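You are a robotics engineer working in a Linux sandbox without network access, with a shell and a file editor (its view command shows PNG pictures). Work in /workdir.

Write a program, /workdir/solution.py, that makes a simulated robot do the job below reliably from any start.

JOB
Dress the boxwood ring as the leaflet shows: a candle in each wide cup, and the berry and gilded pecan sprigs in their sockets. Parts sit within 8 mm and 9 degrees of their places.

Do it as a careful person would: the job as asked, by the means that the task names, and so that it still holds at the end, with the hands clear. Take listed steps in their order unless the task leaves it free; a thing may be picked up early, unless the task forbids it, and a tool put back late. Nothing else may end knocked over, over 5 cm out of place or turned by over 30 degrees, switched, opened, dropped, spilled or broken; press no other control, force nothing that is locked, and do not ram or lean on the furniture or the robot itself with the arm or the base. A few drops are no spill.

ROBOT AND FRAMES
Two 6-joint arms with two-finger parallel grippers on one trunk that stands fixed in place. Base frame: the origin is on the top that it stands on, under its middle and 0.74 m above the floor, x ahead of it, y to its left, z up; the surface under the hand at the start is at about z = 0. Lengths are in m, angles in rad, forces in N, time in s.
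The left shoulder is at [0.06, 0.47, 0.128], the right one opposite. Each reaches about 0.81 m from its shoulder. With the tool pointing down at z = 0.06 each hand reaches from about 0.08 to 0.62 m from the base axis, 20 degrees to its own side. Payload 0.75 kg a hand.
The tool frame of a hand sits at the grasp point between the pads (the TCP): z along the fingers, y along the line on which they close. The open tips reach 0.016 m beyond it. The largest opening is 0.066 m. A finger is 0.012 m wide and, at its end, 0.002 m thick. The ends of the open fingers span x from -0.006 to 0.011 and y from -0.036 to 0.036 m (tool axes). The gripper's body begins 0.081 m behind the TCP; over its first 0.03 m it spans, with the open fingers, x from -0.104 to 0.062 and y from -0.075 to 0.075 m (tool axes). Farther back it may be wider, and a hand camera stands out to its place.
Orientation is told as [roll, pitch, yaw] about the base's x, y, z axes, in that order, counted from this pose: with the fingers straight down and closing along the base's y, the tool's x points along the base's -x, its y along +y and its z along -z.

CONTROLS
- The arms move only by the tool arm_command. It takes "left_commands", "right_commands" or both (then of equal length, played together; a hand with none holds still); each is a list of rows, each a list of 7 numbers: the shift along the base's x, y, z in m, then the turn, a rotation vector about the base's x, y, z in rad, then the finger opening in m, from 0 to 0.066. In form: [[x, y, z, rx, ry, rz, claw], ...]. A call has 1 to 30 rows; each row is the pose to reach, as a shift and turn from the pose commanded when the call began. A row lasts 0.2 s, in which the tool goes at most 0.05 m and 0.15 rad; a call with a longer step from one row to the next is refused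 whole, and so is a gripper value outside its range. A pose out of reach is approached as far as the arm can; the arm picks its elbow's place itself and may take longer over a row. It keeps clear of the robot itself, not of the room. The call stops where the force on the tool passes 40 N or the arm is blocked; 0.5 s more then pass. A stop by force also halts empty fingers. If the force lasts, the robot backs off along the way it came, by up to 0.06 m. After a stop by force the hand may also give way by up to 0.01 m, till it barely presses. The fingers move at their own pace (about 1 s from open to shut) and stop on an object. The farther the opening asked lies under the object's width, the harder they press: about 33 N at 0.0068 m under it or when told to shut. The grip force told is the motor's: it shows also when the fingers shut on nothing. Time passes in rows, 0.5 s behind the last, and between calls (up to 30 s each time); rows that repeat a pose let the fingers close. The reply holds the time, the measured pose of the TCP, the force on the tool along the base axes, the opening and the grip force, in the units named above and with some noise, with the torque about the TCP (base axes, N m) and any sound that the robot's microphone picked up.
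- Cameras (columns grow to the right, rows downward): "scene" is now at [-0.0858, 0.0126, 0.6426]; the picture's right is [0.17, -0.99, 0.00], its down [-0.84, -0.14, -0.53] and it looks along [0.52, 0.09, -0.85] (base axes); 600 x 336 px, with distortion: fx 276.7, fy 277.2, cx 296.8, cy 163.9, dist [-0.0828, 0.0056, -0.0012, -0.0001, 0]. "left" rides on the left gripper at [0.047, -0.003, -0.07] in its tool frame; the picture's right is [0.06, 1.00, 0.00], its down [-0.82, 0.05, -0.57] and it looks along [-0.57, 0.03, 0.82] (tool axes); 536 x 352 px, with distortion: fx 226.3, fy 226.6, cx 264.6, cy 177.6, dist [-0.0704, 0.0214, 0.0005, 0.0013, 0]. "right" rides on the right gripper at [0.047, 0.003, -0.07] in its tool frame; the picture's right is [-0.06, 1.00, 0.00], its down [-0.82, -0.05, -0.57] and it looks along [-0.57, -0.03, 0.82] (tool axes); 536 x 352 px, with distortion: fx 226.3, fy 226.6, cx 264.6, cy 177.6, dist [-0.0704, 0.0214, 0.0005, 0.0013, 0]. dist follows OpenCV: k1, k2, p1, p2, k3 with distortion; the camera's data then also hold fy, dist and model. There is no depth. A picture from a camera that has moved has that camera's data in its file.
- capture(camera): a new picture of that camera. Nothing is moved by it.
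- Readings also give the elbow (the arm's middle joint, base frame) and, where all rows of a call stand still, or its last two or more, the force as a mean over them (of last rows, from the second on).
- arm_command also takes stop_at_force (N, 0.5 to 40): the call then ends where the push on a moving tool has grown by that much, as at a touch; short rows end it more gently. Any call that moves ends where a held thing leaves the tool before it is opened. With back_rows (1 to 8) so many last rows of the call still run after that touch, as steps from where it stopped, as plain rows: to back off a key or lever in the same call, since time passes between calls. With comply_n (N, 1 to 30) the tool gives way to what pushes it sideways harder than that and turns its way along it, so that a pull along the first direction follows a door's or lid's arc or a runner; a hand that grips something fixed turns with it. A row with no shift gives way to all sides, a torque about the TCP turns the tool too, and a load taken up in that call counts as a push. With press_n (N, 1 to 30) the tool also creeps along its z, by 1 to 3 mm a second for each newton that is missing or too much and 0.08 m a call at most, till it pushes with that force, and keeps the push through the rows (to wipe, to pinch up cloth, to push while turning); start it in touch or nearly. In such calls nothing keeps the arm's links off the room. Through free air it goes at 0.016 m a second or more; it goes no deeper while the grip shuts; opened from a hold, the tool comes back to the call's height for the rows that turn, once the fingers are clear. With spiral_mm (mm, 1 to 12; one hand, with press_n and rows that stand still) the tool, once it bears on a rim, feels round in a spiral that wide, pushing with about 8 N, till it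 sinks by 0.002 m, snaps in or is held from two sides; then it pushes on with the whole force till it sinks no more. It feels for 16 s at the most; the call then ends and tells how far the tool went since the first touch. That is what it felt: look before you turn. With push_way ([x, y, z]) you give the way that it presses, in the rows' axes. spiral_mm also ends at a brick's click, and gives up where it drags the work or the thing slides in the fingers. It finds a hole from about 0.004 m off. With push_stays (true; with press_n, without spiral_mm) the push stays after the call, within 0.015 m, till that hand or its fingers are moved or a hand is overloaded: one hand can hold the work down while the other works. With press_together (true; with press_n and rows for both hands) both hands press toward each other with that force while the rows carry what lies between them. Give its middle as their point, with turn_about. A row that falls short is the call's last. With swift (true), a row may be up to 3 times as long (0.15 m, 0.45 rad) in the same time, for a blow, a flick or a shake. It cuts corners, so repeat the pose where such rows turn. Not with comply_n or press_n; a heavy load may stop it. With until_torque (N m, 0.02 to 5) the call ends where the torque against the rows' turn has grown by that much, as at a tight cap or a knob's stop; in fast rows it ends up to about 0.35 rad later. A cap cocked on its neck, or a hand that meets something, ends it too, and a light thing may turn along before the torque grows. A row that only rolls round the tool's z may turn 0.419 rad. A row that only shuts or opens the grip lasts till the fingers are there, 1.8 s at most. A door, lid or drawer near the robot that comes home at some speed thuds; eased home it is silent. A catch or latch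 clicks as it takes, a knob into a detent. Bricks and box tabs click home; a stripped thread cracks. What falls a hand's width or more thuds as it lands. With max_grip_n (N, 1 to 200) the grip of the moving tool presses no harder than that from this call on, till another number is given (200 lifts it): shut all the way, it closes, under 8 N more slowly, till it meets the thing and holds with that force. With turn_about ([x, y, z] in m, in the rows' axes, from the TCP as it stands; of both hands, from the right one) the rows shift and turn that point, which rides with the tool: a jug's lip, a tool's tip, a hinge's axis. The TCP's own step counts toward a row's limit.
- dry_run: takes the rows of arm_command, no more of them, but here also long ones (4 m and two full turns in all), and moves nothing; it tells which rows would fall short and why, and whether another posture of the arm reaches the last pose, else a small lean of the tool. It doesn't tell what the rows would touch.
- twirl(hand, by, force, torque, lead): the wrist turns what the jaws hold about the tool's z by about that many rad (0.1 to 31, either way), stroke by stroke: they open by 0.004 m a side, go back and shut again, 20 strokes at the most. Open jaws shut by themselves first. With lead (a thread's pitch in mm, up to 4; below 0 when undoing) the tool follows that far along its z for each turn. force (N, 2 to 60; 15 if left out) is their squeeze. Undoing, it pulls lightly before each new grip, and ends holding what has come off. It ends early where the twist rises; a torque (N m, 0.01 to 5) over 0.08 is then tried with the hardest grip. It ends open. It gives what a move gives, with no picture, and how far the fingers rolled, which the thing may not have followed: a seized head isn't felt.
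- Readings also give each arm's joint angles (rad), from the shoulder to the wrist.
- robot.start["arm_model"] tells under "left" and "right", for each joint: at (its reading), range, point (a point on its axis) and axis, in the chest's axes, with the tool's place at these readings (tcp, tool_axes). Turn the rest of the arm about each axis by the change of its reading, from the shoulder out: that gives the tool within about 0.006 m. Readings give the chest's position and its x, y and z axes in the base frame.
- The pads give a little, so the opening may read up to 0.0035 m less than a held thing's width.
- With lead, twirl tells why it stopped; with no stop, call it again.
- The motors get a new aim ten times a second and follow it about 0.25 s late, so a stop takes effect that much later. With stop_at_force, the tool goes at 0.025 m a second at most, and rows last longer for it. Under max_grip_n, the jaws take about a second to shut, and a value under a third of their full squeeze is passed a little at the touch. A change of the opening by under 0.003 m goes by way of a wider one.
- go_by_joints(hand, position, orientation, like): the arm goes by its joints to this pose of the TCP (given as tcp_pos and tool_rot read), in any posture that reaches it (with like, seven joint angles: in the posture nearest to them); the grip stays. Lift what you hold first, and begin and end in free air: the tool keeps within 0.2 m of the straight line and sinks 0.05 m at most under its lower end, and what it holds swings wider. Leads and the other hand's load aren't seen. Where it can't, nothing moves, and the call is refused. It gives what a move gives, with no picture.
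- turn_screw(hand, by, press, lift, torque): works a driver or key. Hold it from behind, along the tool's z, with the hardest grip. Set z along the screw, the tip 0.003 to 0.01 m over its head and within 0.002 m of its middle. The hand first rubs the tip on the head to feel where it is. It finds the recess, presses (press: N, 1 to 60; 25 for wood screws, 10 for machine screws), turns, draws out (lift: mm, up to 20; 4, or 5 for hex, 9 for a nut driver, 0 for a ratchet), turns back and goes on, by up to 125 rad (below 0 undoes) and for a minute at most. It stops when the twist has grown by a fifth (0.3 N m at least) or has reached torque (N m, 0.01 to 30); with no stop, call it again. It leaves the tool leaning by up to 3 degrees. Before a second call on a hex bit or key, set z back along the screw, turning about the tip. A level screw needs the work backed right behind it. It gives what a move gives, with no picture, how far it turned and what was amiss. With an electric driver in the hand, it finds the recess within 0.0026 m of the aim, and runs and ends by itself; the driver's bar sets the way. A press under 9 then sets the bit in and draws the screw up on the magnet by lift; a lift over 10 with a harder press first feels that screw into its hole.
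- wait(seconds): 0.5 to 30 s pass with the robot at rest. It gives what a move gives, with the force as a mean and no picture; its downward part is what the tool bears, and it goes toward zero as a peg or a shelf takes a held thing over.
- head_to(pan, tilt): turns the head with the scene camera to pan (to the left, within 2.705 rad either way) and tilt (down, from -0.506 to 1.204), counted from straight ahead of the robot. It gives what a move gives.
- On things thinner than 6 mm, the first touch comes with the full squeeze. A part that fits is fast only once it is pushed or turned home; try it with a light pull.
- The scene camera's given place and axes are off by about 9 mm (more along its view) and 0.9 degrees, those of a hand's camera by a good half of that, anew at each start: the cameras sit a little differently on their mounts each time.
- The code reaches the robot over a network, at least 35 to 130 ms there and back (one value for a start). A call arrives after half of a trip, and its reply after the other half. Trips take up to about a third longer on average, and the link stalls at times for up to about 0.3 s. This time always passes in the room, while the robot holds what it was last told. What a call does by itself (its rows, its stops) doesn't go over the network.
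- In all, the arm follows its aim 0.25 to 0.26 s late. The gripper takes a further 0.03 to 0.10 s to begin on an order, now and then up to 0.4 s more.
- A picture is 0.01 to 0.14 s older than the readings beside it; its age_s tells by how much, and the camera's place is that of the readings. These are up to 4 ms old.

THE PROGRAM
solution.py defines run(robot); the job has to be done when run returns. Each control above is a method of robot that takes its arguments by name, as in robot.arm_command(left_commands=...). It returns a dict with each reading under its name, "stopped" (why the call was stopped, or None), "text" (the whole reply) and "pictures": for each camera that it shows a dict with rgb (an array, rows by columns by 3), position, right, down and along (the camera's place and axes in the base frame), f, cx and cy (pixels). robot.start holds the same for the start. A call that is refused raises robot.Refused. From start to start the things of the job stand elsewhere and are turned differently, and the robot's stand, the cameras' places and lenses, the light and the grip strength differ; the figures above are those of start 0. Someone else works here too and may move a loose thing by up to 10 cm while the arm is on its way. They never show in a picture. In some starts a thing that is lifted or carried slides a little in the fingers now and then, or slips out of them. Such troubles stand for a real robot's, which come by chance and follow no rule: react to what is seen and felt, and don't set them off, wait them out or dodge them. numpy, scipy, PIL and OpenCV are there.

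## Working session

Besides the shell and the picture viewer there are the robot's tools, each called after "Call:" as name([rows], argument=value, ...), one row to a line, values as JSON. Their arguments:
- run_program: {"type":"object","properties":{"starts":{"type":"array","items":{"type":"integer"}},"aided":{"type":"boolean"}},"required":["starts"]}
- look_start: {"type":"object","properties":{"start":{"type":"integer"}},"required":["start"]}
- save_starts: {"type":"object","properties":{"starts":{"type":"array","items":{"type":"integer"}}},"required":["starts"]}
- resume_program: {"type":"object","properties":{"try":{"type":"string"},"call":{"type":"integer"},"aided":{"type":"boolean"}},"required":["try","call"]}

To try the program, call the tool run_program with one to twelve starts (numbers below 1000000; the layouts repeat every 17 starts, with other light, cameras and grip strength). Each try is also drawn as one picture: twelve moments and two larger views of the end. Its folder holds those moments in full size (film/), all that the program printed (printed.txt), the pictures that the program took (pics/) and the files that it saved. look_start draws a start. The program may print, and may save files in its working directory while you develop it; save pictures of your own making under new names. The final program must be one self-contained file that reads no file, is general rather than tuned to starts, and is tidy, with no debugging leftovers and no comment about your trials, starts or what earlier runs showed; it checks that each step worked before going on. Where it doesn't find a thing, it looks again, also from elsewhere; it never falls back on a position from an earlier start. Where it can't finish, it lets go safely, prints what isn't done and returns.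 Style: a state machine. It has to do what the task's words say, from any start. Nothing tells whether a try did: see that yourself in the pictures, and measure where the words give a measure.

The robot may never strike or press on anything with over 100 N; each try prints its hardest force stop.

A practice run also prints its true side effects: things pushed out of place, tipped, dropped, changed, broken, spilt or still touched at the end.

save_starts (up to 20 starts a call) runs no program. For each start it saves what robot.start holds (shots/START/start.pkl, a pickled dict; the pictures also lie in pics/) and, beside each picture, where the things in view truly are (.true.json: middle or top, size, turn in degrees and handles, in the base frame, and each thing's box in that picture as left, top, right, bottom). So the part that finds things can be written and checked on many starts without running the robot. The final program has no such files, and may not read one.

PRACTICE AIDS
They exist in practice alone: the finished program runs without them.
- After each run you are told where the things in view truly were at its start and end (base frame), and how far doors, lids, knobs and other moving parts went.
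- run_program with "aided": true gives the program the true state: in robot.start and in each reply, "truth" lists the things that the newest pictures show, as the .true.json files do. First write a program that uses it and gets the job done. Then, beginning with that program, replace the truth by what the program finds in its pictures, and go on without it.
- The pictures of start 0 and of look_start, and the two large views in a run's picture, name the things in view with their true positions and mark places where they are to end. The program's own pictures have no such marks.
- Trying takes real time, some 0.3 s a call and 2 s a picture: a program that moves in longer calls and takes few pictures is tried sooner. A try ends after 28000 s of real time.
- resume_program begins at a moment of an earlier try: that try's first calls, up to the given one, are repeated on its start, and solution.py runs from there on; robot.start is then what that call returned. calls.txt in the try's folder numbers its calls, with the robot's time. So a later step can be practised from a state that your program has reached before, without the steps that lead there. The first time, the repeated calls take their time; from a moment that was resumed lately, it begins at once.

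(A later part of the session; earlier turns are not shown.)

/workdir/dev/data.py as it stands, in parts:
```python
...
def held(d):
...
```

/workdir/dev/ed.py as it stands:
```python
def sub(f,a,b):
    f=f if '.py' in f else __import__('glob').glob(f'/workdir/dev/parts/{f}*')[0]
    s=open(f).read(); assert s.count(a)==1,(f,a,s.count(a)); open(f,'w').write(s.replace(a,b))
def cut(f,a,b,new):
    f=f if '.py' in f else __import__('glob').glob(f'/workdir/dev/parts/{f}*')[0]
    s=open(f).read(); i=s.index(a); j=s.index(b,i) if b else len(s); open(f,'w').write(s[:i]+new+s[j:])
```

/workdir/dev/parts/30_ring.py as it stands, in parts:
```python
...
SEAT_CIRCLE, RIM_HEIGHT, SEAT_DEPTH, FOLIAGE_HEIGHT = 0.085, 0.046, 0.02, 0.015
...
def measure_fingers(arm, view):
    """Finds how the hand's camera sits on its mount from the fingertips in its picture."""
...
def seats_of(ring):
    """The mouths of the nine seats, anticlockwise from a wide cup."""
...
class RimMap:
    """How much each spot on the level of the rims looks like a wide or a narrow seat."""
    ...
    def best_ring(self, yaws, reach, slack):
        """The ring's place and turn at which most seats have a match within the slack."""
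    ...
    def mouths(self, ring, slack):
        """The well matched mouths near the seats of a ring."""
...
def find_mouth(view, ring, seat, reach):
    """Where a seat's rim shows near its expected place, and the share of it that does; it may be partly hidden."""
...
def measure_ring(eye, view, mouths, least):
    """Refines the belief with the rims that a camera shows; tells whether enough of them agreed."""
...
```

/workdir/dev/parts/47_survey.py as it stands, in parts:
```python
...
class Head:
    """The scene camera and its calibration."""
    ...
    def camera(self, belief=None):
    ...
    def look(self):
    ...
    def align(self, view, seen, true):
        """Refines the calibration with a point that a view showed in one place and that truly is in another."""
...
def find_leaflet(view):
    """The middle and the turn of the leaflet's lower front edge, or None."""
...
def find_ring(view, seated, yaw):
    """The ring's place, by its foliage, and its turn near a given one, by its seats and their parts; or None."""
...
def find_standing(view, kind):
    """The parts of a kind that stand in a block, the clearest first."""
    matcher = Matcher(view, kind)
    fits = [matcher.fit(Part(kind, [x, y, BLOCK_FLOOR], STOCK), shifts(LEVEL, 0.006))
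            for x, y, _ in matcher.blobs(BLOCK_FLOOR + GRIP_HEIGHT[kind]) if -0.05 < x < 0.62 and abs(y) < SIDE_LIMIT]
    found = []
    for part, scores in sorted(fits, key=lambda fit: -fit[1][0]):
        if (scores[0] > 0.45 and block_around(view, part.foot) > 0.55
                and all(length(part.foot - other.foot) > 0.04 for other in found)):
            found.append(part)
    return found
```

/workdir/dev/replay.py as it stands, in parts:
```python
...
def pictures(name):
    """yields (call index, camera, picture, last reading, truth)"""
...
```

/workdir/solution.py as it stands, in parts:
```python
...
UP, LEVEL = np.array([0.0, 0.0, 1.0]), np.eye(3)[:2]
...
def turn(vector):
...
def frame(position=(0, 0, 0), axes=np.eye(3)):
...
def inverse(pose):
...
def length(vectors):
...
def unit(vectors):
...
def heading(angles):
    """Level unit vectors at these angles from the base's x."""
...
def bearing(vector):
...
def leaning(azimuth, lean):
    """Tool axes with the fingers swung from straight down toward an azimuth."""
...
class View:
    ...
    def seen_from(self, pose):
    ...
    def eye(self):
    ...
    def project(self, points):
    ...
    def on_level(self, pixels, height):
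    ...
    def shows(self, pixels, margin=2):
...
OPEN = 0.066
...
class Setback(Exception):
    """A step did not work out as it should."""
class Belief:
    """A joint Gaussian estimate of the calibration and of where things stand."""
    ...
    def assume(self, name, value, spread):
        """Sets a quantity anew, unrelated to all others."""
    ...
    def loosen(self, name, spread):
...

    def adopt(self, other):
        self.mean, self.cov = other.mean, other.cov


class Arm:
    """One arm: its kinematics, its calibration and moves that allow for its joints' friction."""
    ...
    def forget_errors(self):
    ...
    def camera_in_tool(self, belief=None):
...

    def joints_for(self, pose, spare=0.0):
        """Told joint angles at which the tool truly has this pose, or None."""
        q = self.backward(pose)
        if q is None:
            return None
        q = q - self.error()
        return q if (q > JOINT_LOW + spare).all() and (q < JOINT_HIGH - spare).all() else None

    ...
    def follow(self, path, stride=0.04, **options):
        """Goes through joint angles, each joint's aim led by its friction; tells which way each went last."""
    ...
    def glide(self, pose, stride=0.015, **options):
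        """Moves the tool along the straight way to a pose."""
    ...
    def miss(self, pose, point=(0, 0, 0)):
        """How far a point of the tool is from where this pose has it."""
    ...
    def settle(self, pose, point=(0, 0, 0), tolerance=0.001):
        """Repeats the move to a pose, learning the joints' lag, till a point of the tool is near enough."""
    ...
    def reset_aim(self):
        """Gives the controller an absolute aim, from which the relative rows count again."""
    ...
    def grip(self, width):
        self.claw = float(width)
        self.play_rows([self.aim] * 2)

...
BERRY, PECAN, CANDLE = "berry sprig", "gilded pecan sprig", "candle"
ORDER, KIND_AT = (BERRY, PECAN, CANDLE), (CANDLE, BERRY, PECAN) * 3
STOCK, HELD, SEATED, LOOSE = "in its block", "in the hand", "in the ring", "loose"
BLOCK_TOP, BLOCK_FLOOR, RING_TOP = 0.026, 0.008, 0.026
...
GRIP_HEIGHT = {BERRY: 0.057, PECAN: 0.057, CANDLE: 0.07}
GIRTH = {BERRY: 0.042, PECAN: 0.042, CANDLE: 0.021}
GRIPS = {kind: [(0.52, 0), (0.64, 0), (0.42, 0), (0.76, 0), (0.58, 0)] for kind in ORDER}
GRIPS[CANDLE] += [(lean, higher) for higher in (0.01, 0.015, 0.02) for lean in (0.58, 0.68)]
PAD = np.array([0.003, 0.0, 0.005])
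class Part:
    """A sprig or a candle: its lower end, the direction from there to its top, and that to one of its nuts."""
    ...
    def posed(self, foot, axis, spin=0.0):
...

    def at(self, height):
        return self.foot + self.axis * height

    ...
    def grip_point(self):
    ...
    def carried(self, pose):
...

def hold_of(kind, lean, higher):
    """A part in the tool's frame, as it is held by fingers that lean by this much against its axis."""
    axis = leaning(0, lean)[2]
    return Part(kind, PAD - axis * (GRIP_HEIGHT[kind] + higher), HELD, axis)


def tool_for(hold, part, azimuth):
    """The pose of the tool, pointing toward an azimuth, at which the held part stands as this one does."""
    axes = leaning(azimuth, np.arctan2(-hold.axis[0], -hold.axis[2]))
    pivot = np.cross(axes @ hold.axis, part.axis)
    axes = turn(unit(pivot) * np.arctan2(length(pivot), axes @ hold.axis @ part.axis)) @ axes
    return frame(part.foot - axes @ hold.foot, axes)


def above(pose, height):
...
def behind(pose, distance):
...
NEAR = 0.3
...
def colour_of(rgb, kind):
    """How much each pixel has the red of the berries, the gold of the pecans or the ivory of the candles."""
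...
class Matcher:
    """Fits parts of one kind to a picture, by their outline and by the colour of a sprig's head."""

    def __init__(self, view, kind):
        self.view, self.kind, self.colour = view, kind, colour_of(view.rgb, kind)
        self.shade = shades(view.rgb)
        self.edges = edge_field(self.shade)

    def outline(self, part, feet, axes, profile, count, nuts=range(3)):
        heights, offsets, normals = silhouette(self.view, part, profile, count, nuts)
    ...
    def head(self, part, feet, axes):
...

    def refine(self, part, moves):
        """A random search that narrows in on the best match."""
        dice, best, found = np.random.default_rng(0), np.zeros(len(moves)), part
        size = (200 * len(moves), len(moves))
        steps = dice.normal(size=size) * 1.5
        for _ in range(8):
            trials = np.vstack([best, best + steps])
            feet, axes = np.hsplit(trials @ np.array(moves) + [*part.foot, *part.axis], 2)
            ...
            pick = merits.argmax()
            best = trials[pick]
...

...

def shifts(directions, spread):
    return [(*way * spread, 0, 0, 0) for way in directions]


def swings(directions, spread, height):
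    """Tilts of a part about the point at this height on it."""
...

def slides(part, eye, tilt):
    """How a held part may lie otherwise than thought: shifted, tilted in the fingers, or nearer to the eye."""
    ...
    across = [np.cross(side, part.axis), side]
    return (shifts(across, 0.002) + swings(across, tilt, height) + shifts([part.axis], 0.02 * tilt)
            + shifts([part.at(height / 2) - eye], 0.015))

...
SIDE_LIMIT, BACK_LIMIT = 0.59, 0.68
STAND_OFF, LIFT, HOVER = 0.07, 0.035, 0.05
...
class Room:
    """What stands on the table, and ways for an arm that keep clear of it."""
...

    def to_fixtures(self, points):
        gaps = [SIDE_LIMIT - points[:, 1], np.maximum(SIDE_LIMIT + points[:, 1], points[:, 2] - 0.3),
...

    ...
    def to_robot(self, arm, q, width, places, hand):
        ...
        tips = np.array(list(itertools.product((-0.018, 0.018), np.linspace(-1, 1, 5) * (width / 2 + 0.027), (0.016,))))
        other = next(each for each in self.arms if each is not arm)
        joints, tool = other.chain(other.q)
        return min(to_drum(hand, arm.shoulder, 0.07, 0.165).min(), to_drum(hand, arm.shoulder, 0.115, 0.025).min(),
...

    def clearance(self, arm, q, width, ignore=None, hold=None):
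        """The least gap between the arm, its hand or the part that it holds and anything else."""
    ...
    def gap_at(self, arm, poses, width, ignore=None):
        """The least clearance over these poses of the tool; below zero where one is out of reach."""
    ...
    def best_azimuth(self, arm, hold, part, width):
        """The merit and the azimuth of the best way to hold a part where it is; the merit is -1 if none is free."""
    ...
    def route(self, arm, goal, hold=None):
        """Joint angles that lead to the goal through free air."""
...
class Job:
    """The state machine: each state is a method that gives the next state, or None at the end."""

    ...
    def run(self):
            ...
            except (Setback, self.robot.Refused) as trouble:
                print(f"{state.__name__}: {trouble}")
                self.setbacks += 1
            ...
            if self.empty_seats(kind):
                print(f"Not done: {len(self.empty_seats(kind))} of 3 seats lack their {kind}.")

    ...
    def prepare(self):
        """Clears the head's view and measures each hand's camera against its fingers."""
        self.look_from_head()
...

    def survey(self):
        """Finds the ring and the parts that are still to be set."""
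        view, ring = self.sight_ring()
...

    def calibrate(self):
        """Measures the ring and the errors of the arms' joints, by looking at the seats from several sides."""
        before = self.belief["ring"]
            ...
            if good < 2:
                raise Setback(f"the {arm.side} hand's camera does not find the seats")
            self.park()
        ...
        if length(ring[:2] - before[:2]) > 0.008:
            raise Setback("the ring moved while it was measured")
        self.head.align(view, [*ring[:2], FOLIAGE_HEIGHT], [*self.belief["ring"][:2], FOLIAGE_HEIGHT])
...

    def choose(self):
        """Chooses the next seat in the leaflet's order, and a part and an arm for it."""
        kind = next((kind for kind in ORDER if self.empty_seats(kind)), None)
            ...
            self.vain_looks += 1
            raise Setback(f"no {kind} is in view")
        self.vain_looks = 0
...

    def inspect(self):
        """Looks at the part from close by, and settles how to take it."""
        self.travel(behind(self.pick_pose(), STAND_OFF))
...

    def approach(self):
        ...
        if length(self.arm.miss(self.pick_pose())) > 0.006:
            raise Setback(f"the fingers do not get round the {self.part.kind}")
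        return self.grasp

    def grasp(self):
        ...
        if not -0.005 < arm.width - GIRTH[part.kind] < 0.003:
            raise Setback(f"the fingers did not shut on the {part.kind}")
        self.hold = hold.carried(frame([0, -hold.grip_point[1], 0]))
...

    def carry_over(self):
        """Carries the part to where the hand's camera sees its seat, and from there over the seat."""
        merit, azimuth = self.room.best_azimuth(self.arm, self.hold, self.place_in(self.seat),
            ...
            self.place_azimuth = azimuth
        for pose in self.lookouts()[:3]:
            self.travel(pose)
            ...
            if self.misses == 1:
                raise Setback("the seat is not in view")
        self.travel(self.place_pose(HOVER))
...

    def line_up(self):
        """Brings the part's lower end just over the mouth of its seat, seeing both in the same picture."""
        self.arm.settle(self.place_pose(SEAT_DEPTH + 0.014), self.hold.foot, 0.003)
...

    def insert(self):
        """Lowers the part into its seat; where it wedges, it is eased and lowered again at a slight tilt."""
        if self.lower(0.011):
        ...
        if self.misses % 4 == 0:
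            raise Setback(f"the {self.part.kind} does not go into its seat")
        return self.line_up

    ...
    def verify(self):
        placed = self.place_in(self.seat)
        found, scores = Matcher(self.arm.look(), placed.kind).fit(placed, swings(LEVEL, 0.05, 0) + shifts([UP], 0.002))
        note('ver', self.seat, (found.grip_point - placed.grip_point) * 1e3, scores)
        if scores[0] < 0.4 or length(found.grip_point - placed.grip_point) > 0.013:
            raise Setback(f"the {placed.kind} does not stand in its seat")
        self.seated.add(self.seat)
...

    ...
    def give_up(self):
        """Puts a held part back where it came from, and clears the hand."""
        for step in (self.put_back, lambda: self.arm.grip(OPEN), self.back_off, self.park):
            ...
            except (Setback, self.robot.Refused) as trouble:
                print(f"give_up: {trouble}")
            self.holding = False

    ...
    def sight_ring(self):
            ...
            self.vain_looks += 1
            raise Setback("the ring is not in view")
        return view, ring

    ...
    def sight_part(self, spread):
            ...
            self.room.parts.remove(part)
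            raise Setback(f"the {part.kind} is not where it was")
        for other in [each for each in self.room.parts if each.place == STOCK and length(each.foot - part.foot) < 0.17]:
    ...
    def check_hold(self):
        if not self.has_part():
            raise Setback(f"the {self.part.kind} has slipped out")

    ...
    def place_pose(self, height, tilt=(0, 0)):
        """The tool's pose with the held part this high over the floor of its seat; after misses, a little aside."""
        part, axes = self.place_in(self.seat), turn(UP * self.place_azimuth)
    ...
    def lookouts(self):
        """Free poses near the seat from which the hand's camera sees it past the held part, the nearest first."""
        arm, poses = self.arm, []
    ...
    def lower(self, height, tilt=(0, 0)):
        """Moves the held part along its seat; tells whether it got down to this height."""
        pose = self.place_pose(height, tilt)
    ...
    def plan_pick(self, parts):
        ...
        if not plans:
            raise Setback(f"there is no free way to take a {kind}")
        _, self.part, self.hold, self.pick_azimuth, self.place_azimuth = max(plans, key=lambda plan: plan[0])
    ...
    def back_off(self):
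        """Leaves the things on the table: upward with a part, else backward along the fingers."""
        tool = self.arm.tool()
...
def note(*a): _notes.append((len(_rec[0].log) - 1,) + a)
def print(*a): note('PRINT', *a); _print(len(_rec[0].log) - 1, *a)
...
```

```bash
cd /workdir/dev; rm -rf parts_v1; cp -r parts parts_v2; cat > e4.py <<'E'
from ed import *
sub('45','"""Fits parts of one kind to a picture, by their outline and by the colour of a sprig\'s head."""','"""Rates poses of a part against a picture, by its outline and by the colour of a sprig\'s head."""')
cut('45','    def refine(self, part, moves):','def shifts(','''
class Fitter:
    """Fits a part to one or more pictures."""

    def __init__(self, kind, *views):
        self.kind, self.matchers = kind, [Matcher(view, kind) for view in views]

    def scores(self, part, feet, axes):
        return np.mean([matcher.scores(part, feet, axes) for matcher in self.matchers], 0)

    def match(self, part):
        return self.scores(part, part.foot[None], part.axis[None])[:, 0]

    def refine(self, part, moves, rounds):
        """A random search that narrows in on the best match."""
        dice, best, found = np.random.default_rng(0), np.zeros(len(moves)), part
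        size = (200 * len(moves), len(moves))
        steps = dice.normal(size=size) * 1.5
        for _ in range(rounds):
            trials = np.vstack([best, best + steps])
            feet, axes = np.hsplit(trials @ np.array(moves) + [*part.foot, *part.axis], 2)
            merits = self.scores(found, feet, unit(axes)).mean(0) - 0.006 * length(trials) ** 2
            pick = merits.argmax()
            best = trials[pick]
            found = max((found.posed(feet[pick], unit(axes[pick]), spin) for spin in (0, -0.06, 0.06)),
                        key=lambda each: self.match(each).mean())
            steps = dice.normal(size=size) * (dice.random(size) < 0.45) * 10 ** dice.uniform(-1.3, 0.4, (size[0], 1))
        return merits[pick], found

    def fit(self, part, moves):
        """The part at its best match, and both scores. Each move is a likely shift of its foot and axis."""
        near = length(part.foot - self.matchers[0].view.eye) < NEAR
        spins = np.radians(range(0, 120, 120 if self.kind != PECAN else 20 if near else 60))
        fits = [self.refine(part.posed(part.foot, part.axis, spin), moves, 8) for spin in spins]
        found = max(fits, key=lambda fit: fit[0])[1]
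        return found, self.match(found)

    def search(self, guesses):
        """The best fit from any of several rough guesses."""
        rough = sorted((self.refine(guess, freely(guess, 0.005), 3) for guess in guesses), key=lambda fit: -fit[0])
        return max((self.fit(part, freely(part, 0.003)) for _, part in rough[:4]), key=lambda fit: fit[1].sum())


def blobs(view, kind, height):
    """Spots at this height where a patch of the kind's colour stands out."""
    size, colour = 0.4 * GIRTH[kind] * view.focal[0] / view.eye[2], colour_of(view.rgb, kind)
    patch = cv2.GaussianBlur(colour, (0, 0), 0.7 * size) - cv2.GaussianBlur(colour, (0, 0), 2 * size)
    peaks = (patch == ndimage.maximum_filter(patch, int(2 * size) | 1)) & (patch > 0.17)
    spots = view.on_level(np.argwhere(peaks)[:, ::-1], height)
    return [spot for spot in spots if -0.05 < spot[0] < 0.62 and abs(spot[1]) < SIDE_LIMIT]


''')
sub('45','''def slides(part, eye, tilt):''','''def freely(part, spread):
    """Shifts and tilts to every side."""
    return shifts(np.eye(3), spread) + swings(np.eye(3), 25 * spread, GRIP_HEIGHT[part.kind])


def slides(part, eye, tilt):''')
sub('45','''shifts(across, 0.002) + swings(across, tilt, height) + shifts([part.axis], 0.02 * tilt)''','''shifts(across, 0.002) + swings(across, tilt, height) + shifts([part.axis], 0.04 * tilt)''')
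cut('47','    matcher = Matcher(view, kind)\n    fits','    found = []','''    fitter = Fitter(kind, view)
    fits = [fitter.fit(Part(kind, [x, y, BLOCK_FLOOR], STOCK), shifts(LEVEL, 0.006))
            for x, y, _ in blobs(view, kind, BLOCK_FLOOR + GRIP_HEIGHT[kind])]
''')
open('parts/47_survey.py','a').write('''
def lying_at(kind, spot):
    """Ways in which a part may lie with its colour at a spot."""
    return [Part(kind, spot - 0.055 * axis, LOOSE, axis) for axis in heading(np.radians(range(0, 360, 30)))]


def find_loose(view, kind, is_open):
    """The parts of a kind that may lie about at spots which pass a test, the clearest first."""
    fitter = Fitter(kind, view)
    moves = shifts(LEVEL, 0.006) + swings(LEVEL, 0.15, GRIP_HEIGHT[kind])
    fits = [max((fitter.refine(guess, moves, 4) for guess in lying_at(kind, spot)), key=lambda fit: fit[0])
            for spot in blobs(view, kind, GIRTH[kind] / 2) if is_open(spot)]
    note('loose', [(round(fit[0], 2), fit[1].grip_point.round(3)) for fit in fits])
    return [part for merit, part in sorted(fits, key=lambda fit: -fit[0]) if merit > 0.25]

''')
sub('60','Matcher(self.arm.look(), placed.kind)','Fitter(placed.kind, self.arm.look())')
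# grips
cut('40','GRIPS = {','PAD =','''GRIPS = {kind: [(lean, 0, 0) for lean in (0.52, 0.64, 0.42, 0.76, 0.58)] for kind in ORDER}
GRIPS[CANDLE] += [(lean, higher, 0) for higher in (0.01, 0.015, 0.02) for lean in (0.58, 0.68)]
LOOSE_GRIPS = {kind: [(lean, 0, 0) for lean in (0.76, 0.9, 1.05, 1.2, 1.4)] for kind in ORDER}
LOOSE_GRIPS[CANDLE] = [(lean, higher, 0.004) for lean in (0.9, 1.05, 1.2, 1.4) for higher in (-0.008, 0.008)]
''')
cut('40','def hold_of(','def tool_for(','''def hold_of(kind, lean, higher, shallower):
    """A part in the tool's frame, as it is held by fingers that lean by this much against its axis."""
    axis = leaning(0, lean)[2]
    return Part(kind, PAD + UP * shallower - axis * (GRIP_HEIGHT[kind] + higher), HELD, axis)


def lean_of(hold):
    return np.arctan2(-hold.axis[0], -hold.axis[2])


''')
sub('40','leaning(azimuth, np.arctan2(-hold.axis[0], -hold.axis[2]))','leaning(azimuth, lean_of(hold))')
sub('20','''    def joints_for(self, pose, spare=0.0):''','''    def viewpoint(self, spot, azimuth, lean, distance, slant=0.26):
        """The tool's pose at which its camera sees a spot from a distance, at a slant from the fingers' way."""
        away = distance * np.array([np.sin(slant), 0, -np.cos(slant)])
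        return frame(spot, leaning(azimuth, lean)) @ frame(away - self.mount[:3, 3])

    def joints_for(self, pose, spare=0.0):''')
E
python e4.py; cat > parts/60_job.py <<'E'

# ---------------------------------------------------------------- the job

HEAD_POSES = [(0.0, 1.05), (0.45, 1.05), (-0.45, 1.05), (0.0, 0.8), (0.0, 1.2)]
RING_VIEWS = [(1.1, 0.3, 0.3), (0.0, 0.1, 0.25), (0.5, 0.35, 0.22), (1.0, 0.55, 0.24), (1.6, 0.1, 0.24),
              (2.2, 0.3, 0.25)]
LOOSE_VIEWS = [(0.0, -0.2), (1.5, 0.2), (-1.5, 0.2), (0.0, 0.35), (2.6, 0.3), (-2.6, 0.3), (0.8, 0.5), (-0.8, 0.5)]
PICK_ROOM, RELEASE_ROOM = 0.014, 0.01
TILTS = [(0, 0), (-0.08, 0), (0.08, 0), (0, 0.08), (0, -0.08)]
SIDESTEPS = [(0, 0), (0, 0), (-0.003, 0), (0.003, 0), (0, 0), (0, 0.003), (0, -0.003), (-0.006, 0), (0.006, 0)]
MOST_SETBACKS = 14


class Job:
    """The state machine: each state is a method that gives the next state, or None at the end."""

    def __init__(self, robot):
        self.robot, self.belief = robot, Belief()
        self.arms = [Arm(robot, side, self.belief) for side in ("right", "left")]
        self.head, self.room = Head(robot, self.belief), Room(self.belief, self.arms)
        self.seated, self.vain_spots = set(), []
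        self.arm, self.part, self.seat, self.hold = self.arms[0], None, None, None
        self.pick_azimuth = self.place_azimuth = 0.0
        self.calibrated = self.holding = self.gauged = False
        self.setbacks = self.vain_looks = self.misses = 0

    def run(self):
        state = self.prepare
        while state:
            try:
                state = state()
            except (Setback, self.robot.Refused) as trouble:
                print(f"{state.__name__}: {trouble}")
                self.setbacks += 1
                state = self.recover if self.setbacks < MOST_SETBACKS else self.give_up
        for kind in ORDER:
            if self.empty_seats(kind):
                print(f"Not done: {len(self.empty_seats(kind))} of 3 seats lack their {kind}.")

    # ---- states

    def prepare(self):
        """Clears the head's view and measures each hand's camera against its fingers."""
        self.look_from_head()
        for arm in self.arms:
            self.park(arm)
            any(measure_fingers(arm, arm.look()) for _ in range(2))
        return self.survey

    def survey(self):
        """Finds the ring and the parts that are still to be set."""
        view, ring = self.sight_ring()
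        if not self.calibrated:
            self.belief.assume("ring", ring, [0.012, 0.012, 0.07])
        elif length((ring - self.belief["ring"]) * [1, 1, SEAT_CIRCLE]) > 0.014:
            self.belief.assume("ring", ring, [0.005, 0.005, 0.05])
        self.take_stock(view)
        if not self.calibrated:
            return self.calibrate
        return self.carry_over if self.holding else self.choose

    def calibrate(self):
        """Measures the ring and the errors of the arms' joints, by looking at the seats from several sides."""
        before = self.belief["ring"]
        for arm in self.arms[::-1]:
            arm.forget_errors()
            good = 0
            for azimuth, lean, distance in RING_VIEWS:
                if self.visit(arm, arm.viewpoint([*self.belief["ring"][:2], 0.04], azimuth * arm.sign, lean, distance)):
                    good += track_ring(arm)
            if good < 2:
                raise Setback(f"the {arm.side} hand's camera does not find the seats")
            self.park(arm)
        view, ring = self.sight_ring()
        if length(ring[:2] - before[:2]) > 0.008:
            raise Setback("the ring moved while it was measured")
        self.head.align(view, [*ring[:2], FOLIAGE_HEIGHT], [*self.belief["ring"][:2], FOLIAGE_HEIGHT])
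        self.calibrated = True
        return self.survey

    def choose(self):
        """Chooses the next seat in the leaflet's order, and a part and an arm for it."""
        kind = self.next_kind()
        if kind is None:
            return None
        parts = [part for part in self.room.parts if part.kind == kind and part.place != SEATED]
        if not parts:
            self.vain_looks += 1
            raise Setback(f"no {kind} is in view")
        self.vain_looks, self.part = 0, parts[-1]
        self.arm = min(self.arms, key=lambda arm: length(self.part.foot - arm.shoulder))
        if self.part.place == LOOSE:
            return self.locate
        seat = max(self.empty_seats(kind), key=lambda seat: length(self.place_in(seat).foot - self.arm.shoulder))
        self.plan_pick(parts, [self.arm], [seat], GRIPS[kind])
        return self.inspect

    def inspect(self):
        """Looks at the part from close by, and settles how to take it."""
        self.travel(self.arm, behind(self.pick_pose(), STAND_OFF))
        self.sight_part(0.008)
        self.plan_pick([self.part], [self.arm], [self.seat], GRIPS[self.part.kind])
        return self.approach

    def locate(self):
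        """Looks at a loose part from several sides, and settles how to take it."""
        arm, part, spot, views = self.arm, self.part, self.part.at(0.055), []
        for azimuth, lean in LOOSE_VIEWS:
            if len(views) < 3 and self.visit(arm, arm.viewpoint(spot, bearing(spot - arm.shoulder) + azimuth, lean, 0.24)):
                views.append(arm.look())
        self.vain_spots.append(spot)
        if len(views) < 2:
            raise Setback(f"the loose {part.kind} is out of reach")
        nearer = unit(self.head.camera()[:3, 3] - spot)
        found, scores = Fitter(part.kind, *views).search(
            [guess for shift in (0, 0.02, 0.04) for guess in lying_at(part.kind, spot + shift * nearer)])
        note('locate', found.foot * 1e3, found.axis, scores)
        if scores.mean() < 0.35:
            raise Setback(f"no {part.kind} lies where one seemed to")
        self.vain_spots.pop()
        part.adopt(found)
        self.plan_pick([part], self.arms, self.empty_seats(part.kind), LOOSE_GRIPS[part.kind])
        return self.approach

    def approach(self):
        """Goes in along the fingers, measuring the part anew at each stop."""
        self.travel(self.arm, behind(self.pick_pose(), STAND_OFF))
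        for spread, distance, tolerance in ((0.004, STAND_OFF / 2, 0.003), (0.003, 0, 0.002), (0.002, 0, 0.001)):
            self.sight_part(spread)
            self.arm.settle(behind(self.pick_pose(), distance), tolerance=tolerance)
        if length(self.arm.miss(self.pick_pose())) > 0.006:
            raise Setback(f"the fingers do not get round the {self.part.kind}")
        return self.grasp

    def grasp(self):
        arm, part = self.arm, self.part
        hold = part.carried(inverse(arm.tool()))
        arm.grip(0)
        if not -0.005 < arm.width - GIRTH[part.kind] < 0.003:
            raise Setback(f"the fingers did not shut on the {part.kind}")
        self.hold = hold.carried(frame([0, -hold.grip_point[1], 0]))
        self.holding, self.gauged, self.misses = True, False, 0
        self.room.parts.remove(part)
        arm.glide(above(arm.tool(), LIFT), 0.008)
        return self.carry_over if self.sight_hold(arm.look(), 0.02) else self.gauge

    def gauge(self):
        """Shows the part to the other hand's camera, where the hand's own does not see how it is held."""
        arm, viewer = self.arm, self.room.other(self.arm)
        shown = Part(self.hold.kind, [*self.belief["ring"][:2], 0.17], HELD)
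        self.travel(arm, tool_for(self.hold, shown, 0.45 * arm.sign))
        views = [arm.look()]
        for azimuth in (0.7, 1.4):
            if self.visit(viewer, viewer.viewpoint(shown.at(0.04), azimuth * viewer.sign, 0.55, 0.29, 0.6)):
                views.append(viewer.look())
        self.park(viewer)
        self.check_hold()
        tool, pivot = arm.tool(), self.hold.grip_point
        found, scores = Fitter(self.hold.kind, *views).search(
            [self.hold.carried(tool @ frame(pivot, turn([0, swing, 0])) @ frame(-pivot))
             for swing in np.arange(-0.8, 0.9, 0.2)])
        note('gauge', (found.foot - self.hold.carried(tool).foot) * 1e3, np.degrees(found.axis[:2]), scores, len(views))
        if scores.mean() > 0.35:
            self.hold = found.carried(inverse(tool))
        self.gauged = True
        return self.carry_over

    def carry_over(self):
        """Carries the part to where the hand's camera sees its seat, and from there over the seat."""
        merit, azimuth = self.room.best_azimuth(self.arm, self.hold, self.place_in(self.seat),
                                                GIRTH[self.part.kind] + RELEASE_ROOM)
        if merit > -1:
            self.place_azimuth = azimuth
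        for pose in self.lookouts()[:3]:
            self.travel(self.arm, pose)
            view = self.arm.look()
            self.sight_hold(view)
            if self.sight_seat(view, 0.025):
                break
        else:
            self.misses += 1
            if self.misses == 1:
                raise Setback("the seat is not in view")
        self.travel(self.arm, self.place_pose(HOVER))
        return self.line_up

    def line_up(self):
        """Brings the part's lower end just over the mouth of its seat, seeing both in the same picture."""
        arm = self.arm
        arm.settle(self.place_pose(SEAT_DEPTH + 0.014), self.hold.foot, 0.003)
        view = arm.look()
        seen = self.sight_hold(view)
        self.sight_seat(view, 0.012)
        arm.settle(self.place_pose(SEAT_DEPTH + 0.005), self.hold.foot)
        if not (self.sight_hold(arm.look()) or seen or self.gauged):
            self.back_off()
            return self.gauge
        arm.settle(self.place_pose(SEAT_DEPTH + 0.005), self.hold.foot, 0.0015)
        return self.insert

    def insert(self):
        """Lowers the part into its seat; where it wedges, it is eased and lowered again at a slight tilt."""
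        if self.lower(0.011):
            for tilt in TILTS:
                if self.lower(0.005, tilt) and self.lower(-0.001, tilt):
                    return self.release
                self.lower(0.012)
        self.misses += 1
        self.arm.glide(above(self.arm.tool(), 0.02))
        if self.misses % 4 == 0:
            self.gauged = False
            raise Setback(f"the {self.part.kind} does not go into its seat")
        return self.line_up

    def release(self):
        self.arm.grip(GIRTH[self.part.kind] + RELEASE_ROOM)
        self.holding = False
        self.room.parts.append(self.place_in(self.seat))
        self.back_off()
        return self.verify

    def verify(self):
        placed = self.place_in(self.seat)
        found, scores = Fitter(placed.kind, self.arm.look()).fit(placed, swings(LEVEL, 0.05, 0) + shifts([UP], 0.002))
        note('ver', self.seat, (found.grip_point - placed.grip_point) * 1e3, scores)
        if scores[0] < 0.4 or length(found.grip_point - placed.grip_point) > 0.013:
            raise Setback(f"the {placed.kind} does not stand in its seat")
        self.seated.add(self.seat)
        self.park(self.arm)
        return self.survey

    def recover(self):
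        """Takes the hands out of the way, with what they still hold."""
        self.holding = self.holding and self.has_part()
        if not self.holding and self.arm.claw == 0:
            self.arm.grip(GIRTH[self.part.kind] + PICK_ROOM)
        self.back_off()
        for arm in (self.room.other(self.arm), self.arm):
            self.park(arm)
        return self.survey

    def give_up(self):
        """Puts a held part back where it came from, and clears the hand."""
        for step in (self.put_back, lambda: self.arm.grip(OPEN), self.back_off, lambda: self.park(self.arm)):
            try:
                step()
            except (Setback, self.robot.Refused) as trouble:
                print(f"give_up: {trouble}")
            self.holding = False

    # ---- seeing

    def look_from_head(self):
        pan, tilt = HEAD_POSES[self.vain_looks % len(HEAD_POSES)]
        self.robot.head_to(pan=pan, tilt=tilt)
        view = self.head.look()
        leaflet = find_leaflet(view)
        if leaflet is not None:
            self.room.leaflet = leaflet
        return view

    def sight_ring(self):
        view = self.look_from_head()
        ring = find_ring(view, self.seated, self.belief["ring"][2] if self.calibrated else 0.0)
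        if ring is None:
            self.vain_looks += 1
            raise Setback("the ring is not in view")
        return view, ring

    def take_stock(self, view):
        """Renews the list of parts; one that is missing from its block is taken to be hidden there."""
        parts, lacking = [self.place_in(seat) for seat in self.seated], {}
        for kind in ORDER:
            count = len(self.empty_seats(kind)) - (self.holding and self.part.kind == kind)
            found = find_standing(view, kind) if count else []
            found += [part for part in self.room.parts if part.kind == kind and part.place == STOCK
                      and all(length(part.foot - other.foot) > 0.04 for other in found)]
            parts += found[:count]
            lacking[kind] = count > len(found)
            note('stock', kind[0], len(found), count)

        def is_open(spot):
            sight = np.linspace(spot, view.eye, 200)
            return (self.room.to_fixtures(sight[:5]).min() > 0.005
                    and all(part.distance(sight).min() > 0 for part in parts)
                    and all(length(spot - vain) > 0.03 for vain in self.vain_spots))

        if self.calibrated and lacking.get(self.next_kind()):
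            parts += find_loose(view, self.next_kind(), is_open)[:1]
        self.room.parts = parts
        self.room.block_spots += [part.foot for part in parts if part.place == STOCK
                                  and all(length(part.foot - spot) > 0.03 for spot in self.room.block_spots)]

    def sight_part(self, spread):
        """Measures where the chosen part is; its neighbours in a block move with it."""
        part, moves = self.part, shifts(LEVEL, spread) + shifts([UP], 0.001)
        if part.place == STOCK:
            guess = part.posed([*part.foot[:2], BLOCK_FLOOR], UP)
        else:
            guess, moves = part, moves + swings([np.cross(part.axis, UP)], 10 * spread, GRIP_HEIGHT[part.kind])
        found, scores = Fitter(part.kind, self.arm.look()).fit(guess, moves)
        note('part', (found.foot - part.foot) * 1e3, scores, found.foot * 1e3)
        if scores.mean() < 0.42:
            self.room.parts.remove(part)
            raise Setback(f"the {part.kind} is not where it was")
        for other in self.room.parts:
            if other is not part and other.place == part.place == STOCK and length(other.foot - part.foot) < 0.17:
                other.foot = other.foot + found.foot - part.foot
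        part.adopt(found)

    def sight_hold(self, view, tilt=0.05):
        """Measures how the part lies in the fingers; tells whether its lower end was seen."""
        self.check_hold()
        tool = self.arm.tool()
        part, fitter = self.hold.carried(tool), Fitter(self.hold.kind, view)
        before = fitter.match(part)
        found, scores = fitter.fit(part, slides(part, view.eye, tilt))
        note('hold', (found.foot - part.foot) * 1e3, np.degrees(found.axis[:2]), before, scores)
        if scores[0] > 0.35 and scores.mean() > max(before.mean() + 0.08, 0.5):
            self.hold = found.carried(inverse(tool))
        return scores[0] > 0.4

    def sight_seat(self, view, reach):
        """Measures where the seat is; tells whether it was seen."""
        mouth, share = find_mouth(view, self.belief["ring"], self.seat, reach)
        note('mouth', (mouth - self.mouth()) * 1e3, share)
        if share > 0.3:
            self.belief.loosen("ring", np.array([1, 1, 10]) * length(mouth - self.mouth()) / 3)
            measure_ring(self.arm, view, {self.seat: mouth}, 1)
        return share > 0.3

    def has_part(self):
        return self.arm.width > 0.6 * GIRTH[self.part.kind]

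    def check_hold(self):
        if not self.has_part():
            raise Setback(f"the {self.part.kind} has slipped out")

    # ---- planning

    def empty_seats(self, kind):
        return [seat for seat in range(9) if KIND_AT[seat] == kind and seat not in self.seated]

    def next_kind(self):
        return next((kind for kind in ORDER if self.empty_seats(kind)), None)

    def place_in(self, seat):
        return Part(KIND_AT[seat], seats_of(self.belief["ring"])[seat] - UP * SEAT_DEPTH, SEATED)

    def mouth(self):
        return seats_of(self.belief["ring"])[self.seat]

    def pick_pose(self):
        return tool_for(self.hold, self.part, self.pick_azimuth)

    def place_pose(self, height, tilt=(0, 0)):
        """The tool's pose with the held part this high over the floor of its seat; after misses, a little aside."""
        part, axes = self.place_in(self.seat), turn(UP * self.place_azimuth)
        foot = part.at(height) + axes @ [*SIDESTEPS[self.misses % len(SIDESTEPS)], 0]
        return tool_for(self.hold, part.posed(foot, axes @ unit(np.array([*tilt, 1]))), self.place_azimuth)

    def lookouts(self):
        """Free poses near the seat from which the hand's camera sees it past the held part, the nearest first."""
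        arm, poses = self.arm, []
        hover = self.place_pose(HOVER, (max(lean_of(self.hold) - 0.8, 0), 0))
        for shift in sorted(itertools.product((0, -0.03, -0.06, -0.1), (0, 0.035, -0.035), (0, 0.04)), key=length):
            pose = frame(turn(UP * self.place_azimuth) @ shift) @ hover
            q, view = arm.joints_for(pose, spare=0.02), arm.lens.seen_from(pose @ arm.camera_in_tool())
            sight = np.linspace(view.eye, self.mouth(), 30)
            if (q is not None and view.shows(view.project(self.mouth()), 30)
                    and all(part.distance(sight).min() > 0.003 for part in [*self.room.parts, self.hold.carried(pose)])
                    and self.room.clearance(arm, q, arm.width, hold=self.hold) > 0.006):
                poses.append(pose)
        note('lookouts', len(poses))
        return poses + [self.place_pose(HOVER)]

    def plan_pick(self, parts, arms, seats, grips):
        """Finds the part, arm, seat and grip that leave the most room, both at the part and at the seat."""
        kind, plans = parts[0].kind, []
        for arm in arms:
            arm.grip(GIRTH[kind] + PICK_ROOM)
        for lean, higher, shallower in grips:
            hold = hold_of(kind, lean, higher, shallower)
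            for arm, seat in itertools.product(arms, seats):
                place = self.room.best_azimuth(arm, hold, self.place_in(seat), GIRTH[kind] + RELEASE_ROOM)
                for part in parts if place[0] > -1 else []:
                    pick = self.room.best_azimuth(arm, hold, part, GIRTH[kind] + PICK_ROOM)
                    merit = min(pick[0], place[0]) - 0.02 * abs(lean - 0.52) - 0.7 * higher
                    if pick[0] > -1:
                        plans.append((merit, part, arm, seat, hold, pick[1], place[1]))
            if any(plan[0] > 0.04 for plan in plans):
                break
        if not plans:
            raise Setback(f"there is no free way to take a {kind}")
        best = max(plans, key=lambda plan: plan[0])
        self.part, self.arm, self.seat, self.hold, self.pick_azimuth, self.place_azimuth = best[1:]
        note('plan', self.arm.side, self.seat, best[0] * 1e3, lean_of(self.hold), length(self.hold.foot - PAD) * 1e3, np.degrees([self.pick_azimuth, self.place_azimuth]))

    # ---- moving

    def travel(self, arm, pose):
        goal = arm.joints_for(pose)
        if goal is None:
            raise Setback(f"a pose is beyond the {arm.side} arm's reach")
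        arm.follow(self.room.route(arm, goal, self.hold if self.holding and arm is self.arm else None))
        if length(arm.miss(pose)) > 0.02:
            raise Setback(f"the {arm.side} arm did not arrive")

    def visit(self, arm, pose):
        """Goes to a pose if there is ample room; tells whether it did."""
        free = self.room.gap_at(arm, [pose], arm.claw) > 0.015
        if free:
            self.travel(arm, pose)
        return free

    def lower(self, height, tilt=(0, 0)):
        """Moves the held part along its seat; tells whether it got down to this height."""
        pose = self.place_pose(height, tilt)
        self.arm.glide(pose, 0.004)
        self.check_hold()
        note('ins', height, self.arm.miss(pose, self.hold.foot) * 1e3, self.arm.force, tilt)
        return self.arm.miss(pose, self.hold.foot)[2] < 0.0037

    def back_off(self):
        """Leaves the things on the table: upward with a part, else backward along the fingers."""
        tool = self.arm.tool()
        if tool[2, 3] < 0.15:
            poses = [above(tool, distance / 2) if self.holding else behind(tool, distance)
                     for distance in STAND_OFF * np.array([1, 0.75, 0.5, 0.25])]
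            self.arm.glide(next((pose for pose in poses if self.arm.joints_for(pose) is not None), tool))

    def put_back(self):
        if self.holding and self.has_part():
            self.back_off()
            self.travel(self.arm, above(self.pick_pose(), LIFT))
            self.arm.settle(above(self.pick_pose(), SEAT_DEPTH + 0.002), self.hold.foot)
            self.arm.glide(self.pick_pose(), 0.004)

    def park(self, arm):
        self.travel(arm, frame([0.37, -0.44 * arm.sign, 0.25], leaning(0, 0.2)))
        arm.reset_aim()


def run(robot):
    Job(robot).run()
E
python - <<'E'
from ed import *
sub('50','''    def to_fixtures(self, points):''','''    def other(self, arm):
        return next(each for each in self.arms if each is not arm)

    def to_fixtures(self, points):''')
sub('50','''        other = next(each for each in self.arms if each is not arm)
        joints''','''        other = self.other(arm)
        joints''')
open('parts/30_ring.py','a').write('''
def track_ring(arm):
    """Refines the ring's place and the arm's calibration with a new picture; tells whether enough seats were seen."""
    view, ring, reach = arm.look(), arm.belief["ring"], 0.07
    rims = RimMap(view, ring, reach)
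    seen = rims.best_ring(ring[2] + np.linspace(-0.28, 0.28, 9), reach, 0.006)
    return measure_ring(arm, view, rims.mouths(seen, 0.008), 4)

''')
sub('20','''        self.claw = float(width)
        self.play_rows([self.aim] * 2)''','''        if width != self.claw:
            self.claw = float(width)
            self.play_rows([self.aim] * 2)''')
E
cat > faults.py <<'E'

# ---- development faults: wrong holds and drops
_rng = [None]; _count = {}; _drop = [None]
MODE = globals().get('MODE', 'both')
_approach, _grasp, _carry, _play = Job.approach, Job.grasp, Job.carry_over, Arm.play_rows
def grasp(s):
    if _rng[0] is None: _rng[0] = np.random.default_rng(int(s.robot.start['pictures']['scene']['rgb'].sum()))
    r = _rng[0]; k = s.part.kind
    if k not in _count: _count[k] = list(r.permutation(['turn', 'drop', 'turn' if MODE == 'turn' else 'drop' if MODE == 'drop' else 'none']))
    f = _count[k].pop() if _count[k] and s.part.place == STOCK else 'none'
    if f == 'turn' and MODE != 'drop':
        for _ in range(20):
            d = r.choice([-1, -1, 1]) * r.uniform(0.2, 0.5); h = r.uniform(-0.002, 0.005)
            pose = tool_for(hold_of(k, lean_of(s.hold) + d, h, 0), s.part, s.pick_azimuth)
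            if s.room.gap_at(s.arm, [pose, above(pose, LIFT)], s.arm.claw, s.part) > 0.004 and length((s.part.foot - s.arm.shoulder)[:2]) > 0.17:
                s.arm.settle(pose); note('FAULT turn', d, h)
                s.true_hold = s.part.carried(inverse(s.arm.tool())); note('truehold', s.true_hold.foot * 1e3, lean_of(s.true_hold))
                s.part.adopt(s.hold.carried(s.arm.tool())); break
    if f == 'drop' and MODE != 'turn': _drop[0] = 'next'
    return _grasp(s)
def carry_over(s):
    note('myhold', s.hold.foot * 1e3, lean_of(s.hold))
    if _drop[0] == 'next': _drop[0] = _rng[0].uniform(0.05, 1)
    return _carry(s)
def play_rows(s, aims, **o):
    if isinstance(_drop[0], float):
        n = max(1, int(len(aims) * _drop[0])); _drop[0] = None
        _play(s, aims[:n]); s.grip(s.width + 0.012); s.grip(0); note('FAULT drop', s.tool()[:3, 3])
        raise Setback('dropped for a test')
    return _play(s, aims, **o)
Job.grasp, Job.carry_over, Arm.play_rows = grasp, carry_over, play_rows
MOST_SETBACKS = 16
E
python - <<'E'
from ed import *
sub('40','''    def at(self, height):''','''    def adopt(self, other):
        self.foot, self.axis, self.spoke = other.foot, other.axis, other.spoke

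    def at(self, height):''')
E
./build.sh dev faults.py; python -m pyflakes ../solution.py 2>&1 | head
```

```text
1611 ../solution.py
python3.13: No module named pyflakes
```

```bash
cd /workdir/dev; ls; ls parts parts_v2; wc -l parts/*; cat build.sh; cat faults.py
```

```text
ba.pkl
ba0.py
ba1.py
ba2.py
base.py
build.sh
d2.py
data.py
e1.py
e2.py
e3.py
e4.py
ed.py
events.py
exp1.py
exp2.py
faults.py
fing.py
fr.py
fr2.py
fr3.py
geo.py
heads.pkl
kin0.py
kin1.py
mk2.py
mkdata.py
ncc.pkl
notes.py
parts
parts_v0
parts_v2
plot.py
probe.py
probe2.py
probe3.py
probe_an.py
replay.py
res.py
ring0.py
ring1.py
ring2.py
ring3.py
ringobs.pkl
ringpose.pkl
sheet.py
show.py
t1.py
t10.py
t11.py
t12.py
t13.py
t14.py
t15.py
t16.py
t17.py
t18.py
t19.py
t2.py
t20.py
t21.py
t22.py
t23.py
t24.py
t25.py
t26.py
t27.py
t28.py
t3.py
t4.py
t5.py
t6.py
t7.py
t8.py
t9.py
views.pkl
wall.py
wrap.py
wrap2.py
zone.py
zone2.py
parts:
10_geometry.py
20_arm.py
30_ring.py
40_parts.py
45_seeing.py
47_survey.py
50_plan.py
60_job.py

parts_v2:
10_geometry.py
20_arm.py
30_ring.py
40_parts.py
45_seeing.py
47_survey.py
50_plan.py
60_job.py
  168 parts/10_geometry.py
  250 parts/20_arm.py
  163 parts/30_ring.py
   70 parts/40_parts.py
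  186 parts/45_seeing.py
  102 parts/47_survey.py
  151 parts/50_plan.py
  445 parts/60_job.py
 1535 total
#!/bin/bash
cd /workdir/dev
if [ "$1" = final ]; then cat parts/*.py | grep -v -E '^\s*note\(|# DEV$' > ../solution.py; else cat parts/*.py $2 wrap2.py > ../solution.py; fi
python -m py_compile ../solution.py && wc -l ../solution.py

# ---- development faults: wrong holds and drops
_rng = [None]; _count = {}; _drop = [None]
MODE = globals().get('MODE', 'both')
_approach, _grasp, _carry, _play = Job.approach, Job.grasp, Job.carry_over, Arm.play_rows
def grasp(s):
    if _rng[0] is None: _rng[0] = np.random.default_rng(int(s.robot.start['pictures']['scene']['rgb'].sum()))
    r = _rng[0]; k = s.part.kind
    if k not in _count: _count[k] = list(r.permutation(['turn', 'drop', 'turn' if MODE == 'turn' else 'drop' if MODE == 'drop' else 'none']))
    f = _count[k].pop() if _count[k] and s.part.place == STOCK else 'none'
    if f == 'turn' and MODE != 'drop':
        for _ in range(20):
            d = r.choice([-1, -1, 1]) * r.uniform(0.2, 0.5); h = r.uniform(-0.002, 0.005)
            pose = tool_for(hold_of(k, lean_of(s.hold) + d, h, 0), s.part, s.pick_azimuth)
            if s.room.gap_at(s.arm, [pose, above(pose, LIFT)], s.arm.claw, s.part) > 0.004 and length((s.part.foot - s.arm.shoulder)[:2]) > 0.17:
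                s.arm.settle(pose); note('FAULT turn', d, h)
                s.true_hold = s.part.carried(inverse(s.arm.tool())); note('truehold', s.true_hold.foot * 1e3, lean_of(s.true_hold))
                s.part.adopt(s.hold.carried(s.arm.tool())); break
    if f == 'drop' and MODE != 'turn': _drop[0] = 'next'
    return _grasp(s)
def carry_over(s):
    note('myhold', s.hold.foot * 1e3, lean_of(s.hold))
    if _drop[0] == 'next': _drop[0] = _rng[0].uniform(0.05, 1)
    return _carry(s)
def play_rows(s, aims, **o):
    if isinstance(_drop[0], float):
        n = max(1, int(len(aims) * _drop[0])); _drop[0] = None
        _play(s, aims[:n]); s.grip(s.width + 0.012); s.grip(0); note('FAULT drop', s.tool()[:3, 3])
        raise Setback('dropped for a test')
    return _play(s, aims, **o)
Job.grasp, Job.carry_over, Arm.play_rows = grasp, carry_over, play_rows
MOST_SETBACKS = 16
```

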